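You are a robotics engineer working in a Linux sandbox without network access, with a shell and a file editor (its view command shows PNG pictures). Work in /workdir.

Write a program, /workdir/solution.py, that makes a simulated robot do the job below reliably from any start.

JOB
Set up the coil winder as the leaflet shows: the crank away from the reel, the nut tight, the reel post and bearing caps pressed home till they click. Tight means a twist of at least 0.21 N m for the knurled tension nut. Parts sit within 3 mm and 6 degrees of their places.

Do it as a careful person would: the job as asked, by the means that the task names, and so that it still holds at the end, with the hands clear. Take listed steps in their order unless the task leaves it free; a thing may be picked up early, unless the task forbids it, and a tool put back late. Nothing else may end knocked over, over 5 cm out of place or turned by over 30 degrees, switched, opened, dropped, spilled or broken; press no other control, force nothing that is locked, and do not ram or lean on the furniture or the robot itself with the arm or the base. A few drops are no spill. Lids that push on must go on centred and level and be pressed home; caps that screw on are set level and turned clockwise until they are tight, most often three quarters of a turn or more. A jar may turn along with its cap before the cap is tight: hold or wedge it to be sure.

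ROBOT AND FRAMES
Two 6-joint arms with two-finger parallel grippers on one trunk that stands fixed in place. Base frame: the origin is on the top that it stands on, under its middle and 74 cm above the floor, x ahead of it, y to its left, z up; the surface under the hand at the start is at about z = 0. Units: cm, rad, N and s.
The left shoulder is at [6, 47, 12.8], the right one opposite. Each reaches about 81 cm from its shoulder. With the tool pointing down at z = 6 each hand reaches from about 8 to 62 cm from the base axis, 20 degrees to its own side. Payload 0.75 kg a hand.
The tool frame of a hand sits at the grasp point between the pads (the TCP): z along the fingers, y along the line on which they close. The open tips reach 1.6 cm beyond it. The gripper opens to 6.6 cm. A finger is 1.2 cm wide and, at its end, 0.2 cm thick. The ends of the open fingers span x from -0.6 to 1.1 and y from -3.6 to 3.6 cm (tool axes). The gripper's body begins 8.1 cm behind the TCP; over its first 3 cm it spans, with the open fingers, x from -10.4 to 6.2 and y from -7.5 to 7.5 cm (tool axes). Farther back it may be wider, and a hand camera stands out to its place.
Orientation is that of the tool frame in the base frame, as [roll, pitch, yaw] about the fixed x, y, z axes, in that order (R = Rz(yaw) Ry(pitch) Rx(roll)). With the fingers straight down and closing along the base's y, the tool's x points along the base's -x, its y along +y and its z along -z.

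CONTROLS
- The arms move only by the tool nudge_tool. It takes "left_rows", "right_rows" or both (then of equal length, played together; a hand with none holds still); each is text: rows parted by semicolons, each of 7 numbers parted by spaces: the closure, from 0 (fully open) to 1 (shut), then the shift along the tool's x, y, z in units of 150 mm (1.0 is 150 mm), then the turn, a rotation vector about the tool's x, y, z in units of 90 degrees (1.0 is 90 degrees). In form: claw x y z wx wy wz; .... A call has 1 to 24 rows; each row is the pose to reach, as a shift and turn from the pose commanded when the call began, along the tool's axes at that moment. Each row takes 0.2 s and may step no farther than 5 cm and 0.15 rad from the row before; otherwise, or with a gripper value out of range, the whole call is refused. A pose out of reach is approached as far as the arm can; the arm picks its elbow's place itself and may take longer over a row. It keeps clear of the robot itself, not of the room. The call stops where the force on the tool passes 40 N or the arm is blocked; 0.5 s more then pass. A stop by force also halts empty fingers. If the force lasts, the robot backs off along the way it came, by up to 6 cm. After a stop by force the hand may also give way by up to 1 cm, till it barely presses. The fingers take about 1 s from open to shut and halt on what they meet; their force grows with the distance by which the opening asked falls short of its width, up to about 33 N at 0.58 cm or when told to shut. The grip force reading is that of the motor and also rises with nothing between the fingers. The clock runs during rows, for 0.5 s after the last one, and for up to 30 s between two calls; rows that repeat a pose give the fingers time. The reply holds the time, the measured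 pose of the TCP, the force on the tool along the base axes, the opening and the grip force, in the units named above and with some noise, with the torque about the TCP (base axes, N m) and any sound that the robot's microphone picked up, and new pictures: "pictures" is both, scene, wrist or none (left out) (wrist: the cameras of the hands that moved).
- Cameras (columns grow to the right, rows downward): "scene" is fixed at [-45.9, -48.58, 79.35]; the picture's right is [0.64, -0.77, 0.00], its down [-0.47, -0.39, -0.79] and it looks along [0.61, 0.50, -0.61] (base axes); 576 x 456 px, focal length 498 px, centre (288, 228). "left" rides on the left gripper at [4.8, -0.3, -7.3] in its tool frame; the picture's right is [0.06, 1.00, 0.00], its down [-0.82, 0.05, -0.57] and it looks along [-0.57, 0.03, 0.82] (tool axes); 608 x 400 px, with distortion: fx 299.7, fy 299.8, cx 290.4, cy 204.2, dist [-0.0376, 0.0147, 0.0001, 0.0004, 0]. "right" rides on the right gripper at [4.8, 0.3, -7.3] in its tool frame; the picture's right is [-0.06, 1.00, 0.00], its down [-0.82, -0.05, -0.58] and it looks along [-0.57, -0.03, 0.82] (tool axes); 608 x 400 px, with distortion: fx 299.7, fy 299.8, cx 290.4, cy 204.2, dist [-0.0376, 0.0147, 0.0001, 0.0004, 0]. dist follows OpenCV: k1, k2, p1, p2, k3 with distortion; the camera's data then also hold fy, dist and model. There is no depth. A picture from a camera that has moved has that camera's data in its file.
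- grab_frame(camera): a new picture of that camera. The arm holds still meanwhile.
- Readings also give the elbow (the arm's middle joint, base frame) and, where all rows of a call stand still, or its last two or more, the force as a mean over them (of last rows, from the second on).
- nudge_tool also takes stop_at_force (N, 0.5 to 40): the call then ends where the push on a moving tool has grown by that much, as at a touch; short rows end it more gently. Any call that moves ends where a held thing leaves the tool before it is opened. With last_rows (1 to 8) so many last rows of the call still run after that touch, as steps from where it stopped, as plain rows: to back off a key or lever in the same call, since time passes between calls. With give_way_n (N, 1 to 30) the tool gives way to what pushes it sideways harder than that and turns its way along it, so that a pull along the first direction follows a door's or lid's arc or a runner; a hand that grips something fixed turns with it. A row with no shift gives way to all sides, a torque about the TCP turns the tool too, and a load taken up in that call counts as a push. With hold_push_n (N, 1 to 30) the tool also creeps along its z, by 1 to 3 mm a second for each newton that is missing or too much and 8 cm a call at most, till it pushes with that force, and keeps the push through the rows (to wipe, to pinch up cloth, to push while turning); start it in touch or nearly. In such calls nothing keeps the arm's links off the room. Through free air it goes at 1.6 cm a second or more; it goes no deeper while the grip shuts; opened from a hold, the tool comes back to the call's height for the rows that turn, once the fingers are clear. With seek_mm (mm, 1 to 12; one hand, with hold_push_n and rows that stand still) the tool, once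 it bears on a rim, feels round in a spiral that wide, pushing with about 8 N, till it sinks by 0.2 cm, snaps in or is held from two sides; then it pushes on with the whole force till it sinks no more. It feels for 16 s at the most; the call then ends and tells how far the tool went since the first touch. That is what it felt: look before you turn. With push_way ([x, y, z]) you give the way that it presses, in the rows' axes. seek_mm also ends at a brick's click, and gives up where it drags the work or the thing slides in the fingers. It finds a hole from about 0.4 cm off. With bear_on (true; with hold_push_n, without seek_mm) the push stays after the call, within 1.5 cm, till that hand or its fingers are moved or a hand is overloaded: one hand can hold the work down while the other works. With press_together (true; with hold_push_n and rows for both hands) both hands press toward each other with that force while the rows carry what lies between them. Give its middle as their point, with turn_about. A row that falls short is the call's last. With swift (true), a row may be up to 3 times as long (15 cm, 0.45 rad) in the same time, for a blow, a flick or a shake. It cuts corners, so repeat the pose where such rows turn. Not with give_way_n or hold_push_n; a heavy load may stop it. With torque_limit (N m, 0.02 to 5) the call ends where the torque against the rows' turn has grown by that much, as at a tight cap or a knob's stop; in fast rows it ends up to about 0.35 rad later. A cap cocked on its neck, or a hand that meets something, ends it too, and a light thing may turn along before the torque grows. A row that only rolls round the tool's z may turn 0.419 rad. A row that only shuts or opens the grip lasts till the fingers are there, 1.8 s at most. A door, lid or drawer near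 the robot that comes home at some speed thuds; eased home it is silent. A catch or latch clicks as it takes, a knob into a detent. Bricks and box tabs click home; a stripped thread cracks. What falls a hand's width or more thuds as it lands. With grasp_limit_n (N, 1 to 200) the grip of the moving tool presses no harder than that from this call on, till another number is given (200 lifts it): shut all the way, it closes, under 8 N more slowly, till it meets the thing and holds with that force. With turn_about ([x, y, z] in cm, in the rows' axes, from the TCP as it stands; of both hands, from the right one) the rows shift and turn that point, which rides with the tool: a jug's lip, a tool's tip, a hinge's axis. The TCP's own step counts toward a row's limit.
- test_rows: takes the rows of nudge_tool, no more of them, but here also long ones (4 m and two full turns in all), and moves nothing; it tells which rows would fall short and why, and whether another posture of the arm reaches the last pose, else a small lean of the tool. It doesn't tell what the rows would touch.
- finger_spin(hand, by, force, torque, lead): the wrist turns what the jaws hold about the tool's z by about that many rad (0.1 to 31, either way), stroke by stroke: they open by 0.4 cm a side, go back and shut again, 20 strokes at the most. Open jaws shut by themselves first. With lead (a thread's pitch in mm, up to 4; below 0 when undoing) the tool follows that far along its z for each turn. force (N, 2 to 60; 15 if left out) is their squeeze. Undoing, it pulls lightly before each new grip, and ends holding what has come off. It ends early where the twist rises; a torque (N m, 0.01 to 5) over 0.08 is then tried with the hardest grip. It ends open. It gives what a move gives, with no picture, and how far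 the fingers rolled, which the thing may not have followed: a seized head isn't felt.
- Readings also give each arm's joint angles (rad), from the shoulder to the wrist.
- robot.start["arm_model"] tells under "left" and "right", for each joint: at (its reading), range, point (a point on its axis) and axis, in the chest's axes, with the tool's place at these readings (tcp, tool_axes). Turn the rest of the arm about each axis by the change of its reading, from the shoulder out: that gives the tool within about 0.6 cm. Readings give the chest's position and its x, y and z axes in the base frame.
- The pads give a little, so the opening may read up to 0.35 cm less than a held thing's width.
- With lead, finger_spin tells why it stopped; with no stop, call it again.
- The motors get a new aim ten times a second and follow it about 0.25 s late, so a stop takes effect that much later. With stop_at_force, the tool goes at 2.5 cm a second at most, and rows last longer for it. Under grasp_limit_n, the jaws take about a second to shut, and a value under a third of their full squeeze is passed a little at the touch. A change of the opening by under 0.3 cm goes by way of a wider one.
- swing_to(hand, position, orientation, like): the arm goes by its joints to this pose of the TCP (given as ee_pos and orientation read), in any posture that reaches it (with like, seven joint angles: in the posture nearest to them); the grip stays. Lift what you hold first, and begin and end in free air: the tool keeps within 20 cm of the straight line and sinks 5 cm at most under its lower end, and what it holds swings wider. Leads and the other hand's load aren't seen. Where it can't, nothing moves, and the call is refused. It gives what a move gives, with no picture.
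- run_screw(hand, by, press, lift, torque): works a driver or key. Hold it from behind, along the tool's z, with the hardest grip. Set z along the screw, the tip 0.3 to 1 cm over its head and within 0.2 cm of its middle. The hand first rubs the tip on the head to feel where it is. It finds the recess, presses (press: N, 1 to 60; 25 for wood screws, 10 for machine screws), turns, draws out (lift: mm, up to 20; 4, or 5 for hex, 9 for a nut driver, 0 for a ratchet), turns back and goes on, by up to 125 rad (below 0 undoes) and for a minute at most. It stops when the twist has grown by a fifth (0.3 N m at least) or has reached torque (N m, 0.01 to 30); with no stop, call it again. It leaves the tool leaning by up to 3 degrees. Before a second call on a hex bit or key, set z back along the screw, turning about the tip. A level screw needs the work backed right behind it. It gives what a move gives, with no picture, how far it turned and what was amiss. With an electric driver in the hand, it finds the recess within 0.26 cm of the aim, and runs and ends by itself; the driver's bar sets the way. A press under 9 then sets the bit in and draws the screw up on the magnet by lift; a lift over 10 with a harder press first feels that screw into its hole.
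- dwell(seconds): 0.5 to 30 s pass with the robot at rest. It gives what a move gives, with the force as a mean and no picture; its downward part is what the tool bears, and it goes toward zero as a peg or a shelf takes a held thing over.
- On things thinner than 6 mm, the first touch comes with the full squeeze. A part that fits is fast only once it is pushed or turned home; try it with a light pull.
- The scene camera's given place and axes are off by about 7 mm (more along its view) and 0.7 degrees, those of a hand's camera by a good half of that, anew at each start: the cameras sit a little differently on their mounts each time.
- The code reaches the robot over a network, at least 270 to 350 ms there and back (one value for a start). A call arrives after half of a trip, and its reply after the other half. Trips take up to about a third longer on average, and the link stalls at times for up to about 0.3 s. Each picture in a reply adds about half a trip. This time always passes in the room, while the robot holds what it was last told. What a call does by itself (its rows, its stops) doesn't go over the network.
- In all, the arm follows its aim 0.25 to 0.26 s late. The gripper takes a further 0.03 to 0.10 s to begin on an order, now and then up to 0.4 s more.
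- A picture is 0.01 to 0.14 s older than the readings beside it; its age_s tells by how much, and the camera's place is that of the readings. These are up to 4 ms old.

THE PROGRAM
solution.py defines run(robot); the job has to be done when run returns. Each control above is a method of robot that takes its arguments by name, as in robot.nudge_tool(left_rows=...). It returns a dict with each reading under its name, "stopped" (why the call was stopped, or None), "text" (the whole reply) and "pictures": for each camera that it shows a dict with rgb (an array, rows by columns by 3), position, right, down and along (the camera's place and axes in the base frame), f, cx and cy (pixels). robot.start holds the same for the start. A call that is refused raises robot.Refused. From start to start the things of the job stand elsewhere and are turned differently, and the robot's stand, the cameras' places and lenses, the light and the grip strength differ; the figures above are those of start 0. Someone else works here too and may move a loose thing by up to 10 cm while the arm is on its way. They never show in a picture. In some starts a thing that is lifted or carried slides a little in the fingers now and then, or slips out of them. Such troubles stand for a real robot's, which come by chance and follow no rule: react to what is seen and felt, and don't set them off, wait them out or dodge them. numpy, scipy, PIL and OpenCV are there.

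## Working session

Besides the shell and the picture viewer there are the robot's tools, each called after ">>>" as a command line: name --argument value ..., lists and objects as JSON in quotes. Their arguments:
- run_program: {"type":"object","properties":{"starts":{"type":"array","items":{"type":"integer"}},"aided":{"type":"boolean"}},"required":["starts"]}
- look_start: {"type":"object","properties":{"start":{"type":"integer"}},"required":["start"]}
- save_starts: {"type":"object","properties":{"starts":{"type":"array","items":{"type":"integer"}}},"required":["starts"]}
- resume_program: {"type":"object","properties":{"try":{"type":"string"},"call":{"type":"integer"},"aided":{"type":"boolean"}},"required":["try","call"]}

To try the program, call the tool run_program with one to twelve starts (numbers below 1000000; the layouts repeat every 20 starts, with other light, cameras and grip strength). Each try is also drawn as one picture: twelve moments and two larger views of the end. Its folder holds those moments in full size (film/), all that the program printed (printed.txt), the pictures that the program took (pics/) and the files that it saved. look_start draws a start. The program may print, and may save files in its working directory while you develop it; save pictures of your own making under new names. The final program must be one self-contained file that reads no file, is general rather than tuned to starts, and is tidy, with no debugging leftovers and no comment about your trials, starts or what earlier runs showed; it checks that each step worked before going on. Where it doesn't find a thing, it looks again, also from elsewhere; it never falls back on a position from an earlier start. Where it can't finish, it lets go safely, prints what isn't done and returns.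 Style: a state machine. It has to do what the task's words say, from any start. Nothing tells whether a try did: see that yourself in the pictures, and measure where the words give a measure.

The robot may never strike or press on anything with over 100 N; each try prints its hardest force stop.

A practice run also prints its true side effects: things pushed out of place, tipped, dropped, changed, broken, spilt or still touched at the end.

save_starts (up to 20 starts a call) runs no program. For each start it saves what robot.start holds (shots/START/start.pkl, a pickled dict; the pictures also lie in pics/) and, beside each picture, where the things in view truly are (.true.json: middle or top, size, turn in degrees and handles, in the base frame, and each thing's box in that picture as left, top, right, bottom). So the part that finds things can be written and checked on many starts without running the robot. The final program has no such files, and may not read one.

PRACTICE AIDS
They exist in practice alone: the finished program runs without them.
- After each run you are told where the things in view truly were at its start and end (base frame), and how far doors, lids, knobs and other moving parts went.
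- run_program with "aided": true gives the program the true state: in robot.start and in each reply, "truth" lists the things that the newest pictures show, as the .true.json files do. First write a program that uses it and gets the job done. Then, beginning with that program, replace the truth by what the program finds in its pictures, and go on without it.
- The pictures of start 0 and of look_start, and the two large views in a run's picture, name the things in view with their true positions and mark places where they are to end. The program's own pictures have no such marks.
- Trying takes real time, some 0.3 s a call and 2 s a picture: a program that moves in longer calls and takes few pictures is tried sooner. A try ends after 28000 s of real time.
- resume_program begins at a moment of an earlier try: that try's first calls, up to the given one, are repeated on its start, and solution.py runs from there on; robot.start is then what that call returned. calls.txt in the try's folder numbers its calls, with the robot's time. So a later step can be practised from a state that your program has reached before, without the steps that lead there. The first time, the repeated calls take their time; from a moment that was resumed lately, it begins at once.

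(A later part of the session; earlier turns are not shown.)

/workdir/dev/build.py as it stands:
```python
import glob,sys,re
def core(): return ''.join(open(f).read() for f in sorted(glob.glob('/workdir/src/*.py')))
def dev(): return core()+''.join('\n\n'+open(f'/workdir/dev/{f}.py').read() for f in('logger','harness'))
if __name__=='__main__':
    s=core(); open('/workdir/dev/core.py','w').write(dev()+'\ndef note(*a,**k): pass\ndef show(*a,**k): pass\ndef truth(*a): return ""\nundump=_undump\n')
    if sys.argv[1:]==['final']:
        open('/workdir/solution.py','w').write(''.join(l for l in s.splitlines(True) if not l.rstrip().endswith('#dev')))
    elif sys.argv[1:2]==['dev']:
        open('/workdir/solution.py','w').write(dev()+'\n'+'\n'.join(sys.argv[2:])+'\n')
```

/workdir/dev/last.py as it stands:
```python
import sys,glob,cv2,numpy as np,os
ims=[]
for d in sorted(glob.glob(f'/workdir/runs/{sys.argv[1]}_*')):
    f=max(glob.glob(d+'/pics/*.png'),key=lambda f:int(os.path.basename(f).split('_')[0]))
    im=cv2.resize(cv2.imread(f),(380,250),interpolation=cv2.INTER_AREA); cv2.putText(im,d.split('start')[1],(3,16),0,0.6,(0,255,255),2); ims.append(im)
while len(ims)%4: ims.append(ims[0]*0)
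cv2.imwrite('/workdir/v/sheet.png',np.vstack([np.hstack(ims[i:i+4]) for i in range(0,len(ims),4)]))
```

```bash
cd /workdir; python3 dev/build.py final; python3 dev/lint.py; cmp solution.py /tmp/final5.py && echo same; wc solution.py; ls runs | tail -3
```

```text
unused def run 2088
unused local edges _eye 334
attrs never read set()
undefined set()
same
  2097  12359 102883 solution.py
043_start240
043_start242
043_start253
```

>>> run_program --starts '[260,261,262,263,264,265,266,267,268,269]'

```text
start 260: the program ran to its end; ended at 1301 s after 700 calls; force stops 0; side effects: none; picture: runs/044_start260/film.png
truly, at the start (base frame, cm): winder upright middle [19.3, 17.5, 3.9], turned 133.0 degrees; winder upright middle [36.3, 4.3, 3.9], turned -170.0 degrees; crank mandrel middle [28.1, -34.1, 3.0], turned -90.0 degrees; cork brake disc middle [3.3, 19.4, 0.4], turned 97.0 degrees; copper wire reel middle [19.9, 30.7, 2.0], turned -72.0 degrees; blue collar middle [2.5, 33.7, 0.6], turned -6.0 degrees; guide pin middle [30.0, 6.4, 2.3], turned 25.0 degrees; guide roller middle [33.0, -1.5, 1.0], turned 31.0 degrees; guide pin middle [37.8, -9.1, 2.3], turned 30.0 degrees; guide roller middle [37.0, -32.0, 1.0], turned -85.0 degrees; bearing cap middle [20.6, -28.3, 0.9], turned 30.0 degrees; bearing cap middle [10.3, -5.4, 0.9], turned -73.0 degrees; reel post middle [28.9, 37.3, 4.7], turned 7.0 degrees; knurled tension nut middle [27.8, 31.0, 0.7], turned 154.0 degrees; leaflet middle [52.5, -7.4, 13.3], turned -96.0 degrees; g clamp middle [47.5, 35.0, 1.3], turned 82.0 degrees
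truly, at the end (base frame, cm): winder upright middle [18.6, -6.0, 4.7], turned 90.0 degrees; winder upright middle [18.6, -17.4, 4.7], turned -90.0 degrees; crank mandrel middle [18.6, -13.3, 7.7], turned -90.0 degrees; copper wire reel middle [23.8, 3.6, 5.6], turned -7.0 degrees; blue collar middle [23.8, 3.6, 8.2], turned -38.0 degrees; guide roller middle [26.4, -10.4, 3.4], turned -25.0 degrees; guide roller middle [26.4, -3.4, 3.4], turned 167.0 degrees; bearing cap middle [18.6, -6.0, 8.7], turned -90.0 degrees; bearing cap middle [18.6, -17.4, 8.7], turned 90.0 degrees; knurled tension nut middle [23.8, 3.6, 9.5], turned -122.0 degrees; g clamp middle [47.5, 35.0, 1.3], turned 82.0 degrees; yellow bead pack middle [49.5, 51.5, 1.8], turned 5.0 degrees; adjustable spanner middle [49.5, -49.0, 0.8], turned -98.0 degrees; red hook pack middle [57.2, 34.0, 1.8], turned -88.0 degrees; copper elbow middle [47.5, -65.0, 1.3], turned -50.0 degrees; oil can middle [60.5, -57.0, 9.3], turned 70.0 degrees
The coil winder is set up.

start 261: the program ran to its end; ended at 1274 s after 691 calls; force stops 0; side effects: none; picture: runs/044_start261/film.png
truly, at the start (base frame, cm): winder upright middle [31.0, 46.9, 3.9], turned -32.0 degrees; winder upright middle [11.6, 23.5, 3.9], turned 142.0 degrees; crank mandrel middle [33.1, -29.1, 3.0], turned -90.0 degrees; cork brake disc middle [13.7, -6.4, 0.4], turned -9.0 degrees; copper wire reel middle [30.5, 36.3, 2.0], turned 107.0 degrees; blue collar middle [48.0, 24.5, 0.6], turned -104.0 degrees; guide pin middle [16.3, 0.0, 2.3], turned 164.0 degrees; guide roller middle [40.2, -16.7, 1.0], turned -150.0 degrees; guide roller middle [11.4, -19.5, 1.0], turned -110.0 degrees; bearing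 cap middle [37.6, -9.6, 0.9], turned 82.0 degrees; reel post middle [36.3, 11.0, 4.7], turned -110.0 degrees; knurled tension nut middle [3.7, 33.5, 0.7], turned 10.0 degrees; leaflet middle [55.9, -5.8, 13.3], turned -97.0 degrees; g clamp middle [52.5, 40.0, 1.3], turned 82.0 degrees; grey felt pack middle [62.0, 27.0, 1.8], turned -93.0 degrees
truly, at the end (base frame, cm): winder upright middle [23.6, -12.4, 4.7], turned 90.0 degrees; winder upright middle [23.6, -1.0, 4.7], turned -90.0 degrees; crank mandrel middle [23.6, -8.3, 7.7], turned -90.0 degrees; cork brake disc middle [28.8, 8.6, 3.2], turned -171.0 degrees; copper wire reel middle [28.8, 8.6, 5.6], turned -21.0 degrees; blue collar middle [28.8, 8.6, 8.2], turned -157.0 degrees; guide pin middle [31.4, -5.4, 3.1], turned -43.0 degrees; guide roller middle [31.4, -5.3, 3.4], turned -142.0 degrees; guide pin middle [31.4, 1.6, 3.1], turned -137.0 degrees; guide roller middle [31.4, 1.6, 3.4], turned 144.0 degrees; bearing cap middle [23.6, -12.4, 8.7], turned 89.0 degrees; bearing cap middle [23.6, -1.0, 8.7], turned -90.0 degrees; knurled tension nut middle [28.8, 8.6, 9.5], turned -28.0 degrees; g clamp middle [52.5, 40.0, 1.3], turned 82.0 degrees; adjustable spanner middle [54.5, -44.0, 0.8], turned -98.0 degrees; yellow bead pack middle [54.5, 56.5, 1.8], turned 5.0 degrees
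The coil winder is set up.

start 262: the program ran to its end; ended at 1491 s after 815 calls; force stops 0; side effects: none; picture: runs/044_start262/film.png
truly, at the start (base frame, cm): winder upright middle [43.9, 38.4, 0.8], turned -34.0 degrees; winder upright middle [27.8, 55.7, 3.9], turned 15.0 degrees; crank mandrel middle [33.1, -19.1, 3.0], turned -90.0 degrees; cork brake disc middle [17.8, 24.4, 0.4], turned 106.0 degrees; copper wire reel middle [6.6, 8.5, 2.0], turned -19.0 degrees; blue collar middle [26.8, 46.3, 0.6], turned 107.0 degrees; guide pin middle [12.5, 22.9, 2.3], turned 20.0 degrees; guide roller middle [21.5, -30.2, 1.0], turned -53.0 degrees; guide pin middle [11.5, 34.6, 0.6], turned 11.0 degrees; guide roller middle [11.8, -9.0, 1.0], turned -133.0 degrees; bearing cap middle [40.4, -28.6, 0.9], turned -32.0 degrees; bearing cap middle [37.2, 6.6, 0.9], turned -79.0 degrees; reel post middle [24.7, 35.8, 4.7], turned 17.0 degrees; knurled tension nut middle [36.1, 23.5, 0.7], turned 27.0 degrees; copper elbow middle [52.5, -50.0, 1.3], turned -50.0 degrees; adjustable spanner middle [54.5, -34.0, 0.8], turned -98.0 degrees
truly, at the end (base frame, cm): winder upright middle [23.6, -2.4, 4.7], turned -90.0 degrees; winder upright middle [23.6, 9.0, 4.7], turned -90.0 degrees; crank mandrel middle [23.6, 1.7, 7.7], turned -90.0 degrees; cork brake disc middle [28.8, 18.6, 3.2], turned 5.0 degrees; copper wire reel middle [28.8, 18.6, 5.6], turned 5.0 degrees; blue collar middle [28.8, 18.6, 8.2], turned 69.0 degrees; guide pin middle [31.4, 11.6, 3.1], turned 71.0 degrees; guide roller middle [31.4, 4.6, 3.4], turned 132.0 degrees; guide roller middle [31.4, 11.6, 3.4], turned -98.0 degrees; bearing cap middle [23.6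, 9.0, 8.7], turned -90.0 degrees; bearing cap middle [23.6, -2.4, 8.7], turned 90.0 degrees; knurled tension nut middle [28.8, 18.6, 9.5], turned 113.0 degrees; copper elbow middle [52.5, -50.0, 1.3], turned -50.0 degrees; g clamp middle [52.5, 50.0, 1.3], turned 82.0 degrees; adjustable spanner middle [54.5, -34.0, 0.8], turned -98.0 degrees; grey felt pack middle [62.0, 37.0, 1.8], turned -93.0 degrees
No way was found to take the blue collar; looking again.
The coil winder is set up.

start 263: the program ran to its end; ended at 1325 s after 729 calls; force stops 0; side effects: none; picture: runs/044_start263/film.png
truly, at the start (base frame, cm): winder upright middle [13.4, 3.8, 3.9], turned 144.0 degrees; winder upright middle [40.0, 7.5, 3.9], turned 118.0 degrees; crank mandrel middle [33.1, -29.1, 3.0], turned -90.0 degrees; cork brake disc middle [29.7, 42.3, 0.4], turned -62.0 degrees; copper wire reel middle [10.6, 17.2, 2.0], turned -166.0 degrees; blue collar middle [6.9, 29.5, 0.6], turned 109.0 degrees; guide pin middle [37.0, 3.4, 2.3], turned -38.0 degrees; guide roller middle [10.8, -5.4, 1.0], turned -13.0 degrees; guide pin middle [25.3, 15.9, 2.3], turned 148.0 degrees; guide roller middle [22.7, -31.5, 1.0], turned 64.0 degrees; bearing cap middle [10.2, -30.8, 0.9], turned 54.0 degrees; bearing cap middle [38.4, -5.5, 0.9], turned 72.0 degrees; reel post middle [18.4, 18.7, 4.7], turned 83.0 degrees; knurled tension nut middle [50.2, 25.1, 0.7], turned 55.0 degrees; leaflet middle [56.7, -6.5, 13.3], turned -93.0 degrees; g clamp middle [52.5, 40.0, 1.3], turned 82.0 degrees
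truly, at the end (base frame, cm): winder upright middle [23.6, -1.0, 4.7], turned 90.0 degrees; winder upright middle [23.6, -12.4, 4.7], turned 90.0 degrees; crank mandrel middle [23.6, -8.4, 7.7], turned -90.0 degrees; cork brake disc middle [28.8, 8.6, 3.2], turned 160.0 degrees; copper wire reel middle [28.8, 8.6, 5.6], turned 125.0 degrees; blue collar middle [28.8, 8.6, 8.2], turned 13.0 degrees; guide pin middle [31.4, -5.4, 3.1], turned 77.0 degrees; guide roller middle [31.4, 1.6, 3.4], turned 77.0 degrees; guide pin middle [31.4, 1.6, 3.1], turned -83.0 degrees; guide roller middle [31.4, -5.3, 3.4], turned 169.0 degrees; bearing cap middle [23.6, -1.0, 8.7], turned 90.0 degrees; bearing cap middle [23.6, -12.4, 8.7], turned 90.0 degrees; knurled tension nut middle [28.8, 8.6, 9.5], turned 167.0 degrees; g clamp middle [52.5, 40.0, 1.3], turned 82.0 degrees; adjustable spanner middle [54.5, -44.0, 0.8], turned -98.0 degrees; yellow bead pack middle [54.5, 56.5, 1.8], turned 5.0 degrees
The coil winder is set up.

start 264: the program ran to its end; ended at 1195 s after 652 calls; force stops 0; side effects: none; picture: runs/044_start264/film.png
truly, at the start (base frame, cm): winder upright middle [26.7, 14.1, 3.9], turned -97.0 degrees; winder upright middle [10.1, 14.0, 3.9], turned -35.0 degrees; crank mandrel middle [33.1, -29.1, 3.0], turned -90.0 degrees; cork brake disc middle [18.9, 23.4, 0.4], turned 158.0 degrees; copper wire reel middle [7.8, 33.4, 2.0], turned -98.0 degrees; blue collar middle [7.7, 21.1, 0.6], turned -33.0 degrees; guide pin middle [17.1, 17.1, 2.3], turned -168.0 degrees; guide roller middle [12.5, -20.5, 1.0], turned -141.0 degrees; guide pin middle [16.5, 5.0, 2.3], turned 163.0 degrees; guide roller middle [36.2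, -49.7, 1.0], turned -140.0 degrees; bearing cap middle [26.2, -22.3, 0.9], turned -36.0 degrees; bearing cap middle [39.5, 3.1, 0.9], turned -140.0 degrees; reel post middle [41.6, 38.4, 4.7], turned -22.0 degrees; knurled tension nut middle [17.7, 30.3, 0.7], turned 167.0 degrees; adjustable spanner middle [54.5, -44.0, 0.8], turned -98.0 degrees; g clamp middle [52.5, 40.0, 1.3], turned 82.0 degrees
truly, at the end (base frame, cm): winder upright middle [23.6, -12.4, 4.7], turned -90.0 degrees; winder upright middle [23.6, -1.0, 4.7], turned -90.0 degrees; crank mandrel middle [23.6, -8.4, 7.7], turned -90.0 degrees; cork brake disc middle [28.8, 8.6, 3.2], turned 126.0 degrees; copper wire reel middle [28.8, 8.6, 5.6], turned -136.0 degrees; blue collar middle [28.8, 8.6, 8.2], turned -114.0 degrees; guide pin middle [31.4, 1.6, 3.1], turned 27.0 degrees; guide roller middle [31.4, 1.7, 3.4], turned 116.0 degrees; guide pin middle [31.4, -5.4, 3.1], turned 136.0 degrees; guide roller middle [31.4, -5.4, 3.4], turned 6.0 degrees; bearing cap middle [23.6, -1.0, 8.7], turned 90.0 degrees; bearing cap middle [23.6, -12.4, 8.7], turned -90.0 degrees; knurled tension nut middle [28.8, 8.6, 9.5], turned 50.0 degrees; g clamp middle [52.5, 40.0, 1.3], turned 82.0 degrees; adjustable spanner middle [54.5, -44.0, 0.8], turned -98.0 degrees; copper elbow middle [52.5, -60.0, 1.3], turned -50.0 degrees
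The coil winder is set up.

start 265: the program ran to its end; ended at 1245 s after 672 calls; force stops 0; side effects: none; picture: runs/044_start265/film.png
truly, at the start (base frame, cm): winder upright middle [36.5, 10.6, 3.9], turned 163.0 degrees; winder upright middle [39.4, 3.8, 3.9], turned -147.0 degrees; crank mandrel middle [33.1, -29.1, 3.0], turned -90.0 degrees; cork brake disc middle [16.7, 35.5, 0.4], turned -68.0 degrees; copper wire reel middle [39.8, 34.2, 2.0], turned -44.0 degrees; blue collar middle [7.4, 23.7, 0.6], turned -147.0 degrees; guide pin middle [13.5, 35.4, 2.3], turned 99.0 degrees; guide roller middle [21.8, -24.3, 1.0], turned -172.0 degrees; guide pin middle [33.3, 39.5, 2.3], turned -5.0 degrees; guide roller middle [10.4, -11.8, 1.0], turned 11.0 degrees; bearing cap middle [26.7, -46.1, 0.9], turned -150.0 degrees; bearing cap middle [16.8, -33.3, 0.9], turned 105.0 degrees; reel post middle [13.9, 8.8, 4.7], turned -40.0 degrees; knurled tension nut middle [8.8, 17.7, 0.7], turned 7.0 degrees; leaflet middle [56.3, -5.2, 13.3], turned -79.0 degrees; g clamp middle [52.5, 40.0, 1.3], turned 82.0 degrees
truly, at the end (base frame, cm): winder upright middle [23.6, -1.0, 4.7], turned 90.0 degrees; winder upright middle [23.6, -12.4, 4.7], turned 90.0 degrees; crank mandrel middle [23.7, -8.3, 7.7], turned -90.0 degrees; copper wire reel middle [28.8, 8.6, 5.6], turned -74.0 degrees; blue collar middle [28.8, 8.6, 8.2], turned -9.0 degrees; guide pin middle [31.4, -5.4, 3.1], turned -134.0 degrees; guide roller middle [31.4, 1.7, 3.4], turned 106.0 degrees; guide pin middle [31.4, 1.6, 3.1], turned 34.0 degrees; guide roller middle [31.4, -5.4, 3.4], turned 164.0 degrees; bearing cap middle [23.6, -1.0, 8.7], turned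 -90.0 degrees; bearing cap middle [23.6, -12.4, 8.7], turned 90.0 degrees; knurled tension nut middle [28.8, 8.6, 9.5], turned 65.0 degrees; g clamp middle [52.5, 40.0, 1.3], turned 82.0 degrees; adjustable spanner middle [54.5, -44.0, 0.8], turned -98.0 degrees; yellow bead pack middle [54.5, 56.5, 1.8], turned 5.0 degrees; copper elbow middle [52.5, -60.0, 1.3], turned -50.0 degrees
The coil winder is set up.

start 266: the program ran to its end; ended at 1171 s after 643 calls; force stops 0; side effects: none; picture: runs/044_start266/film.png
truly, at the start (base frame, cm): winder upright middle [10.9, 14.0, 3.9], turned 102.0 degrees; winder upright middle [34.8, 35.3, 3.9], turned -143.0 degrees; crank mandrel middle [33.1, -29.1, 3.0], turned -90.0 degrees; cork brake disc middle [26.0, 45.0, 0.4], turned -179.0 degrees; copper wire reel middle [22.3, 25.8, 2.0], turned -82.0 degrees; blue collar middle [39.8, 42.1, 0.6], turned -117.0 degrees; guide pin middle [27.7, 37.3, 2.3], turned -106.0 degrees; guide roller middle [24.9, -24.4, 1.0], turned 90.0 degrees; guide pin middle [36.4, -17.6, 2.3], turned 137.0 degrees; guide roller middle [7.9, -5.0, 1.0], turned -130.0 degrees; bearing cap middle [24.4, -29.2, 0.9], turned -109.0 degrees; bearing cap middle [38.4, -11.0, 0.9], turned 147.0 degrees; reel post middle [22.3, 15.3, 4.7], turned -106.0 degrees; knurled tension nut middle [5.0, 22.3, 0.7], turned -138.0 degrees; adjustable spanner middle [54.5, -44.0, 0.8], turned -98.0 degrees; copper elbow middle [52.5, -60.0, 1.3], turned -50.0 degrees
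truly, at the end (base frame, cm): winder upright middle [23.6, -12.4, 4.7], turned -90.0 degrees; winder upright middle [23.6, -1.0, 4.7], turned -90.0 degrees; crank mandrel middle [23.6, -8.3, 7.7], turned -90.0 degrees; copper wire reel middle [28.8, 8.6, 5.6], turned -173.0 degrees; blue collar middle [28.8, 8.6, 8.2], turned -146.0 degrees; guide pin middle [31.4, 1.6, 3.1], turned 111.0 degrees; guide roller middle [31.4, 1.7, 3.4], turned -3.0 degrees; guide pin middle [31.4, -5.4, 3.1], turned -56.0 degrees; guide roller middle [31.5, -5.4, 3.4], turned 58.0 degrees; bearing cap middle [23.6, -1.0, 8.7], turned -90.0 degrees; bearing cap middle [23.6, -12.4, 8.7], turned -90.0 degrees; knurled tension nut middle [28.8, 8.6, 9.5], turned 143.0 degrees; g clamp middle [52.5, 40.0, 1.3], turned 82.0 degrees; adjustable spanner middle [54.5, -44.0, 0.8], turned -98.0 degrees; copper elbow middle [52.5, -60.0, 1.3], turned -50.0 degrees; yellow bead pack middle [54.5, 56.5, 1.8], turned 5.0 degrees
The coil winder is set up.

start 267: the program ran to its end; ended at 1232 s after 693 calls; force stops 0; side effects: none; picture: runs/044_start267/film.png
truly, at the start (base frame, cm): winder upright middle [23.5, 23.9, 3.9], turned -149.0 degrees; winder upright middle [42.2, 26.5, 3.9], turned 137.0 degrees; crank mandrel middle [33.1, -29.1, 3.0], turned -90.0 degrees; cork brake disc middle [20.7, 18.1, 0.4], turned 168.0 degrees; copper wire reel middle [37.0, 45.3, 2.0], turned 102.0 degrees; blue collar middle [17.3, 28.1, 0.6], turned -1.0 degrees; guide pin middle [34.7, 38.7, 2.3], turned -71.0 degrees; guide roller middle [16.3, -30.6, 1.0], turned 80.0 degrees; guide pin middle [22.9, 34.6, 2.3], turned -64.0 degrees; guide roller middle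 [39.2, -19.9, 1.0], turned -102.0 degrees; bearing cap middle [38.9, -11.8, 0.9], turned 85.0 degrees; bearing cap middle [39.4, -1.3, 0.9], turned -113.0 degrees; reel post middle [38.0, 14.0, 4.7], turned 48.0 degrees; knurled tension nut middle [23.3, 45.7, 0.7], turned 127.0 degrees; adjustable spanner middle [54.5, -44.0, 0.8], turned -98.0 degrees; copper elbow middle [52.5, -60.0, 1.3], turned -50.0 degrees
truly, at the end (base frame, cm): winder upright middle [23.6, -1.0, 4.7], turned -90.0 degrees; winder upright middle [23.6, -12.4, 4.7], turned 90.0 degrees; crank mandrel middle [23.6, -8.3, 7.7], turned -90.0 degrees; cork brake disc middle [28.8, 8.6, 3.2], turned 127.0 degrees; copper wire reel middle [28.8, 8.6, 5.6], turned 129.0 degrees; blue collar middle [28.8, 8.6, 8.2], turned 64.0 degrees; guide pin middle [31.4, -5.4, 3.1], turned 126.0 degrees; guide roller middle [31.4, 1.5, 3.4], turned 0.0 degrees; guide pin middle [31.4, 1.6, 3.1], turned 7.0 degrees; guide roller middle [31.4, -5.4, 3.4], turned -138.0 degrees; bearing cap middle [23.6, -1.0, 8.7], turned 90.0 degrees; bearing cap middle [23.6, -12.4, 8.7], turned -90.0 degrees; knurled tension nut middle [28.8, 8.6, 9.5], turned 180.0 degrees; g clamp middle [52.5, 40.0, 1.3], turned 82.0 degrees; adjustable spanner middle [54.5, -44.0, 0.8], turned -98.0 degrees; yellow bead pack middle [54.5, 56.5, 1.8], turned 5.0 degrees
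The coil winder is set up.

start 268: the program ran to its end; ended at 1135 s after 659 calls; force stops 0; side effects: none; picture: runs/044_start268/film.png
truly, at the start (base frame, cm): winder upright middle [22.5, 25.4, 3.9], turned 41.0 degrees; winder upright middle [47.6, 23.2, 3.9], turned -90.0 degrees; crank mandrel middle [33.1, -29.1, 3.0], turned -90.0 degrees; cork brake disc middle [41.7, 27.7, 0.4], turned 179.0 degrees; copper wire reel middle [6.8, 18.6, 2.0], turned 171.0 degrees; blue collar middle [17.7, 35.8, 0.6], turned -166.0 degrees; guide pin middle [14.7, 29.8, 2.3], turned -57.0 degrees; guide roller middle [8.6, -7.6, 1.0], turned 46.0 degrees; guide pin middle [14.5, 14.7, 2.3], turned -168.0 degrees; guide roller middle [34.3, -47.3, 1.0], turned -43.0 degrees; bearing cap middle [38.3, -7.4, 0.9], turned -146.0 degrees; bearing cap middle [46.2, -30.0, 0.9], turned 118.0 degrees; reel post middle [36.7, 36.0, 4.7], turned -145.0 degrees; knurled tension nut middle [23.7, 34.6, 0.7], turned 99.0 degrees; leaflet middle [53.4, -2.0, 13.3], turned -90.0 degrees; g clamp middle [52.5, 40.0, 1.3], turned 82.0 degrees
truly, at the end (base frame, cm): winder upright middle [23.6, -1.0, 4.7], turned 90.0 degrees; winder upright middle [23.6, -12.4, 4.7], turned -90.0 degrees; crank mandrel middle [23.6, -8.4, 7.7], turned -90.0 degrees; cork brake disc middle [28.8, 8.6, 3.2], turned -151.0 degrees; copper wire reel middle [28.8, 8.6, 5.6], turned 113.0 degrees; blue collar middle [28.8, 8.6, 8.2], turned 54.0 degrees; guide roller middle [31.4, -5.4, 3.4], turned -161.0 degrees; guide pin middle [31.4, 1.6, 3.1], turned -66.0 degrees; guide roller middle [31.4, 1.6, 3.4], turned -77.0 degrees; bearing cap middle [23.6, -12.4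, 8.7], turned 90.0 degrees; bearing cap middle [23.6, -1.0, 8.7], turned -90.0 degrees; knurled tension nut middle [28.8, 8.6, 9.5], turned 13.0 degrees; g clamp middle [52.5, 40.0, 1.3], turned 82.0 degrees; adjustable spanner middle [54.5, -44.0, 0.8], turned -98.0 degrees; yellow bead pack middle [54.5, 56.5, 1.8], turned 5.0 degrees; copper elbow middle [52.5, -60.0, 1.3], turned -50.0 degrees
Setback in state look: the left arm stopped: out of reach
The coil winder is set up.

start 269: the program ran to its end; ended at 1391 s after 745 calls; force stops 0; side effects: none; picture: runs/044_start269/film.png
truly, at the start (base frame, cm): winder upright middle [30.9, 53.7, 3.9], turned -52.0 degrees; winder upright middle [19.0, 51.7, 3.9], turned -73.0 degrees; crank mandrel middle [33.1, -19.1, 3.0], turned -90.0 degrees; cork brake disc middle [6.5, 12.2, 0.4], turned -8.0 degrees; copper wire reel middle [8.2, 21.1, 2.0], turned -95.0 degrees; blue collar middle [20.2, 40.3, 0.6], turned -119.0 degrees; guide pin middle [38.0, 7.3, 2.3], turned 48.0 degrees; guide roller middle [12.6, -26.1, 1.0], turned 112.0 degrees; guide pin middle [7.8, 36.4, 2.3], turned -43.0 degrees; guide roller middle [26.3, -23.9, 1.0], turned 59.0 degrees; bearing cap middle [13.0, -1.0, 0.9], turned -172.0 degrees; bearing cap middle [42.1, -26.9, 0.9], turned -146.0 degrees; reel post middle [17.8, 31.6, 4.7], turned 44.0 degrees; knurled tension nut middle [40.3, 18.4, 0.7], turned -49.0 degrees; copper elbow middle [52.5, -50.0, 1.3], turned -50.0 degrees; adjustable spanner middle [54.5, -34.0, 0.8], turned -98.0 degrees
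truly, at the end (base frame, cm): winder upright middle [23.6, 9.0, 4.7], turned -90.0 degrees; winder upright middle [23.6, -2.4, 4.7], turned 90.0 degrees; crank mandrel middle [23.6, 1.6, 7.7], turned -90.0 degrees; copper wire reel middle [28.8, 18.6, 5.6], turned 37.0 degrees; blue collar middle [28.8, 18.6, 8.2], turned -85.0 degrees; guide pin middle [31.4, 11.6, 3.1], turned 86.0 degrees; guide roller middle [31.4, 11.6, 3.4], turned -99.0 degrees; guide pin middle [31.4, 4.6, 3.1], turned -117.0 degrees; guide roller middle [31.4, 4.6, 3.4], turned 125.0 degrees; bearing cap middle [23.6, 9.0, 8.7], turned 90.0 degrees; bearing cap middle [23.6, -2.4, 8.7], turned -90.0 degrees; knurled tension nut middle [28.8, 18.6, 9.5], turned -70.0 degrees; g clamp middle [52.5, 50.0, 1.3], turned 82.0 degrees; copper elbow middle [52.5, -50.0, 1.3], turned -50.0 degrees; adjustable spanner middle [54.5, -34.0, 0.8], turned -98.0 degrees; grey felt pack middle [62.0, 37.0, 1.8], turned -93.0 degrees
The coil winder is set up.
```

```bash
cd /workdir; ./py dev/last.py 044
```

```text
(no output)
```

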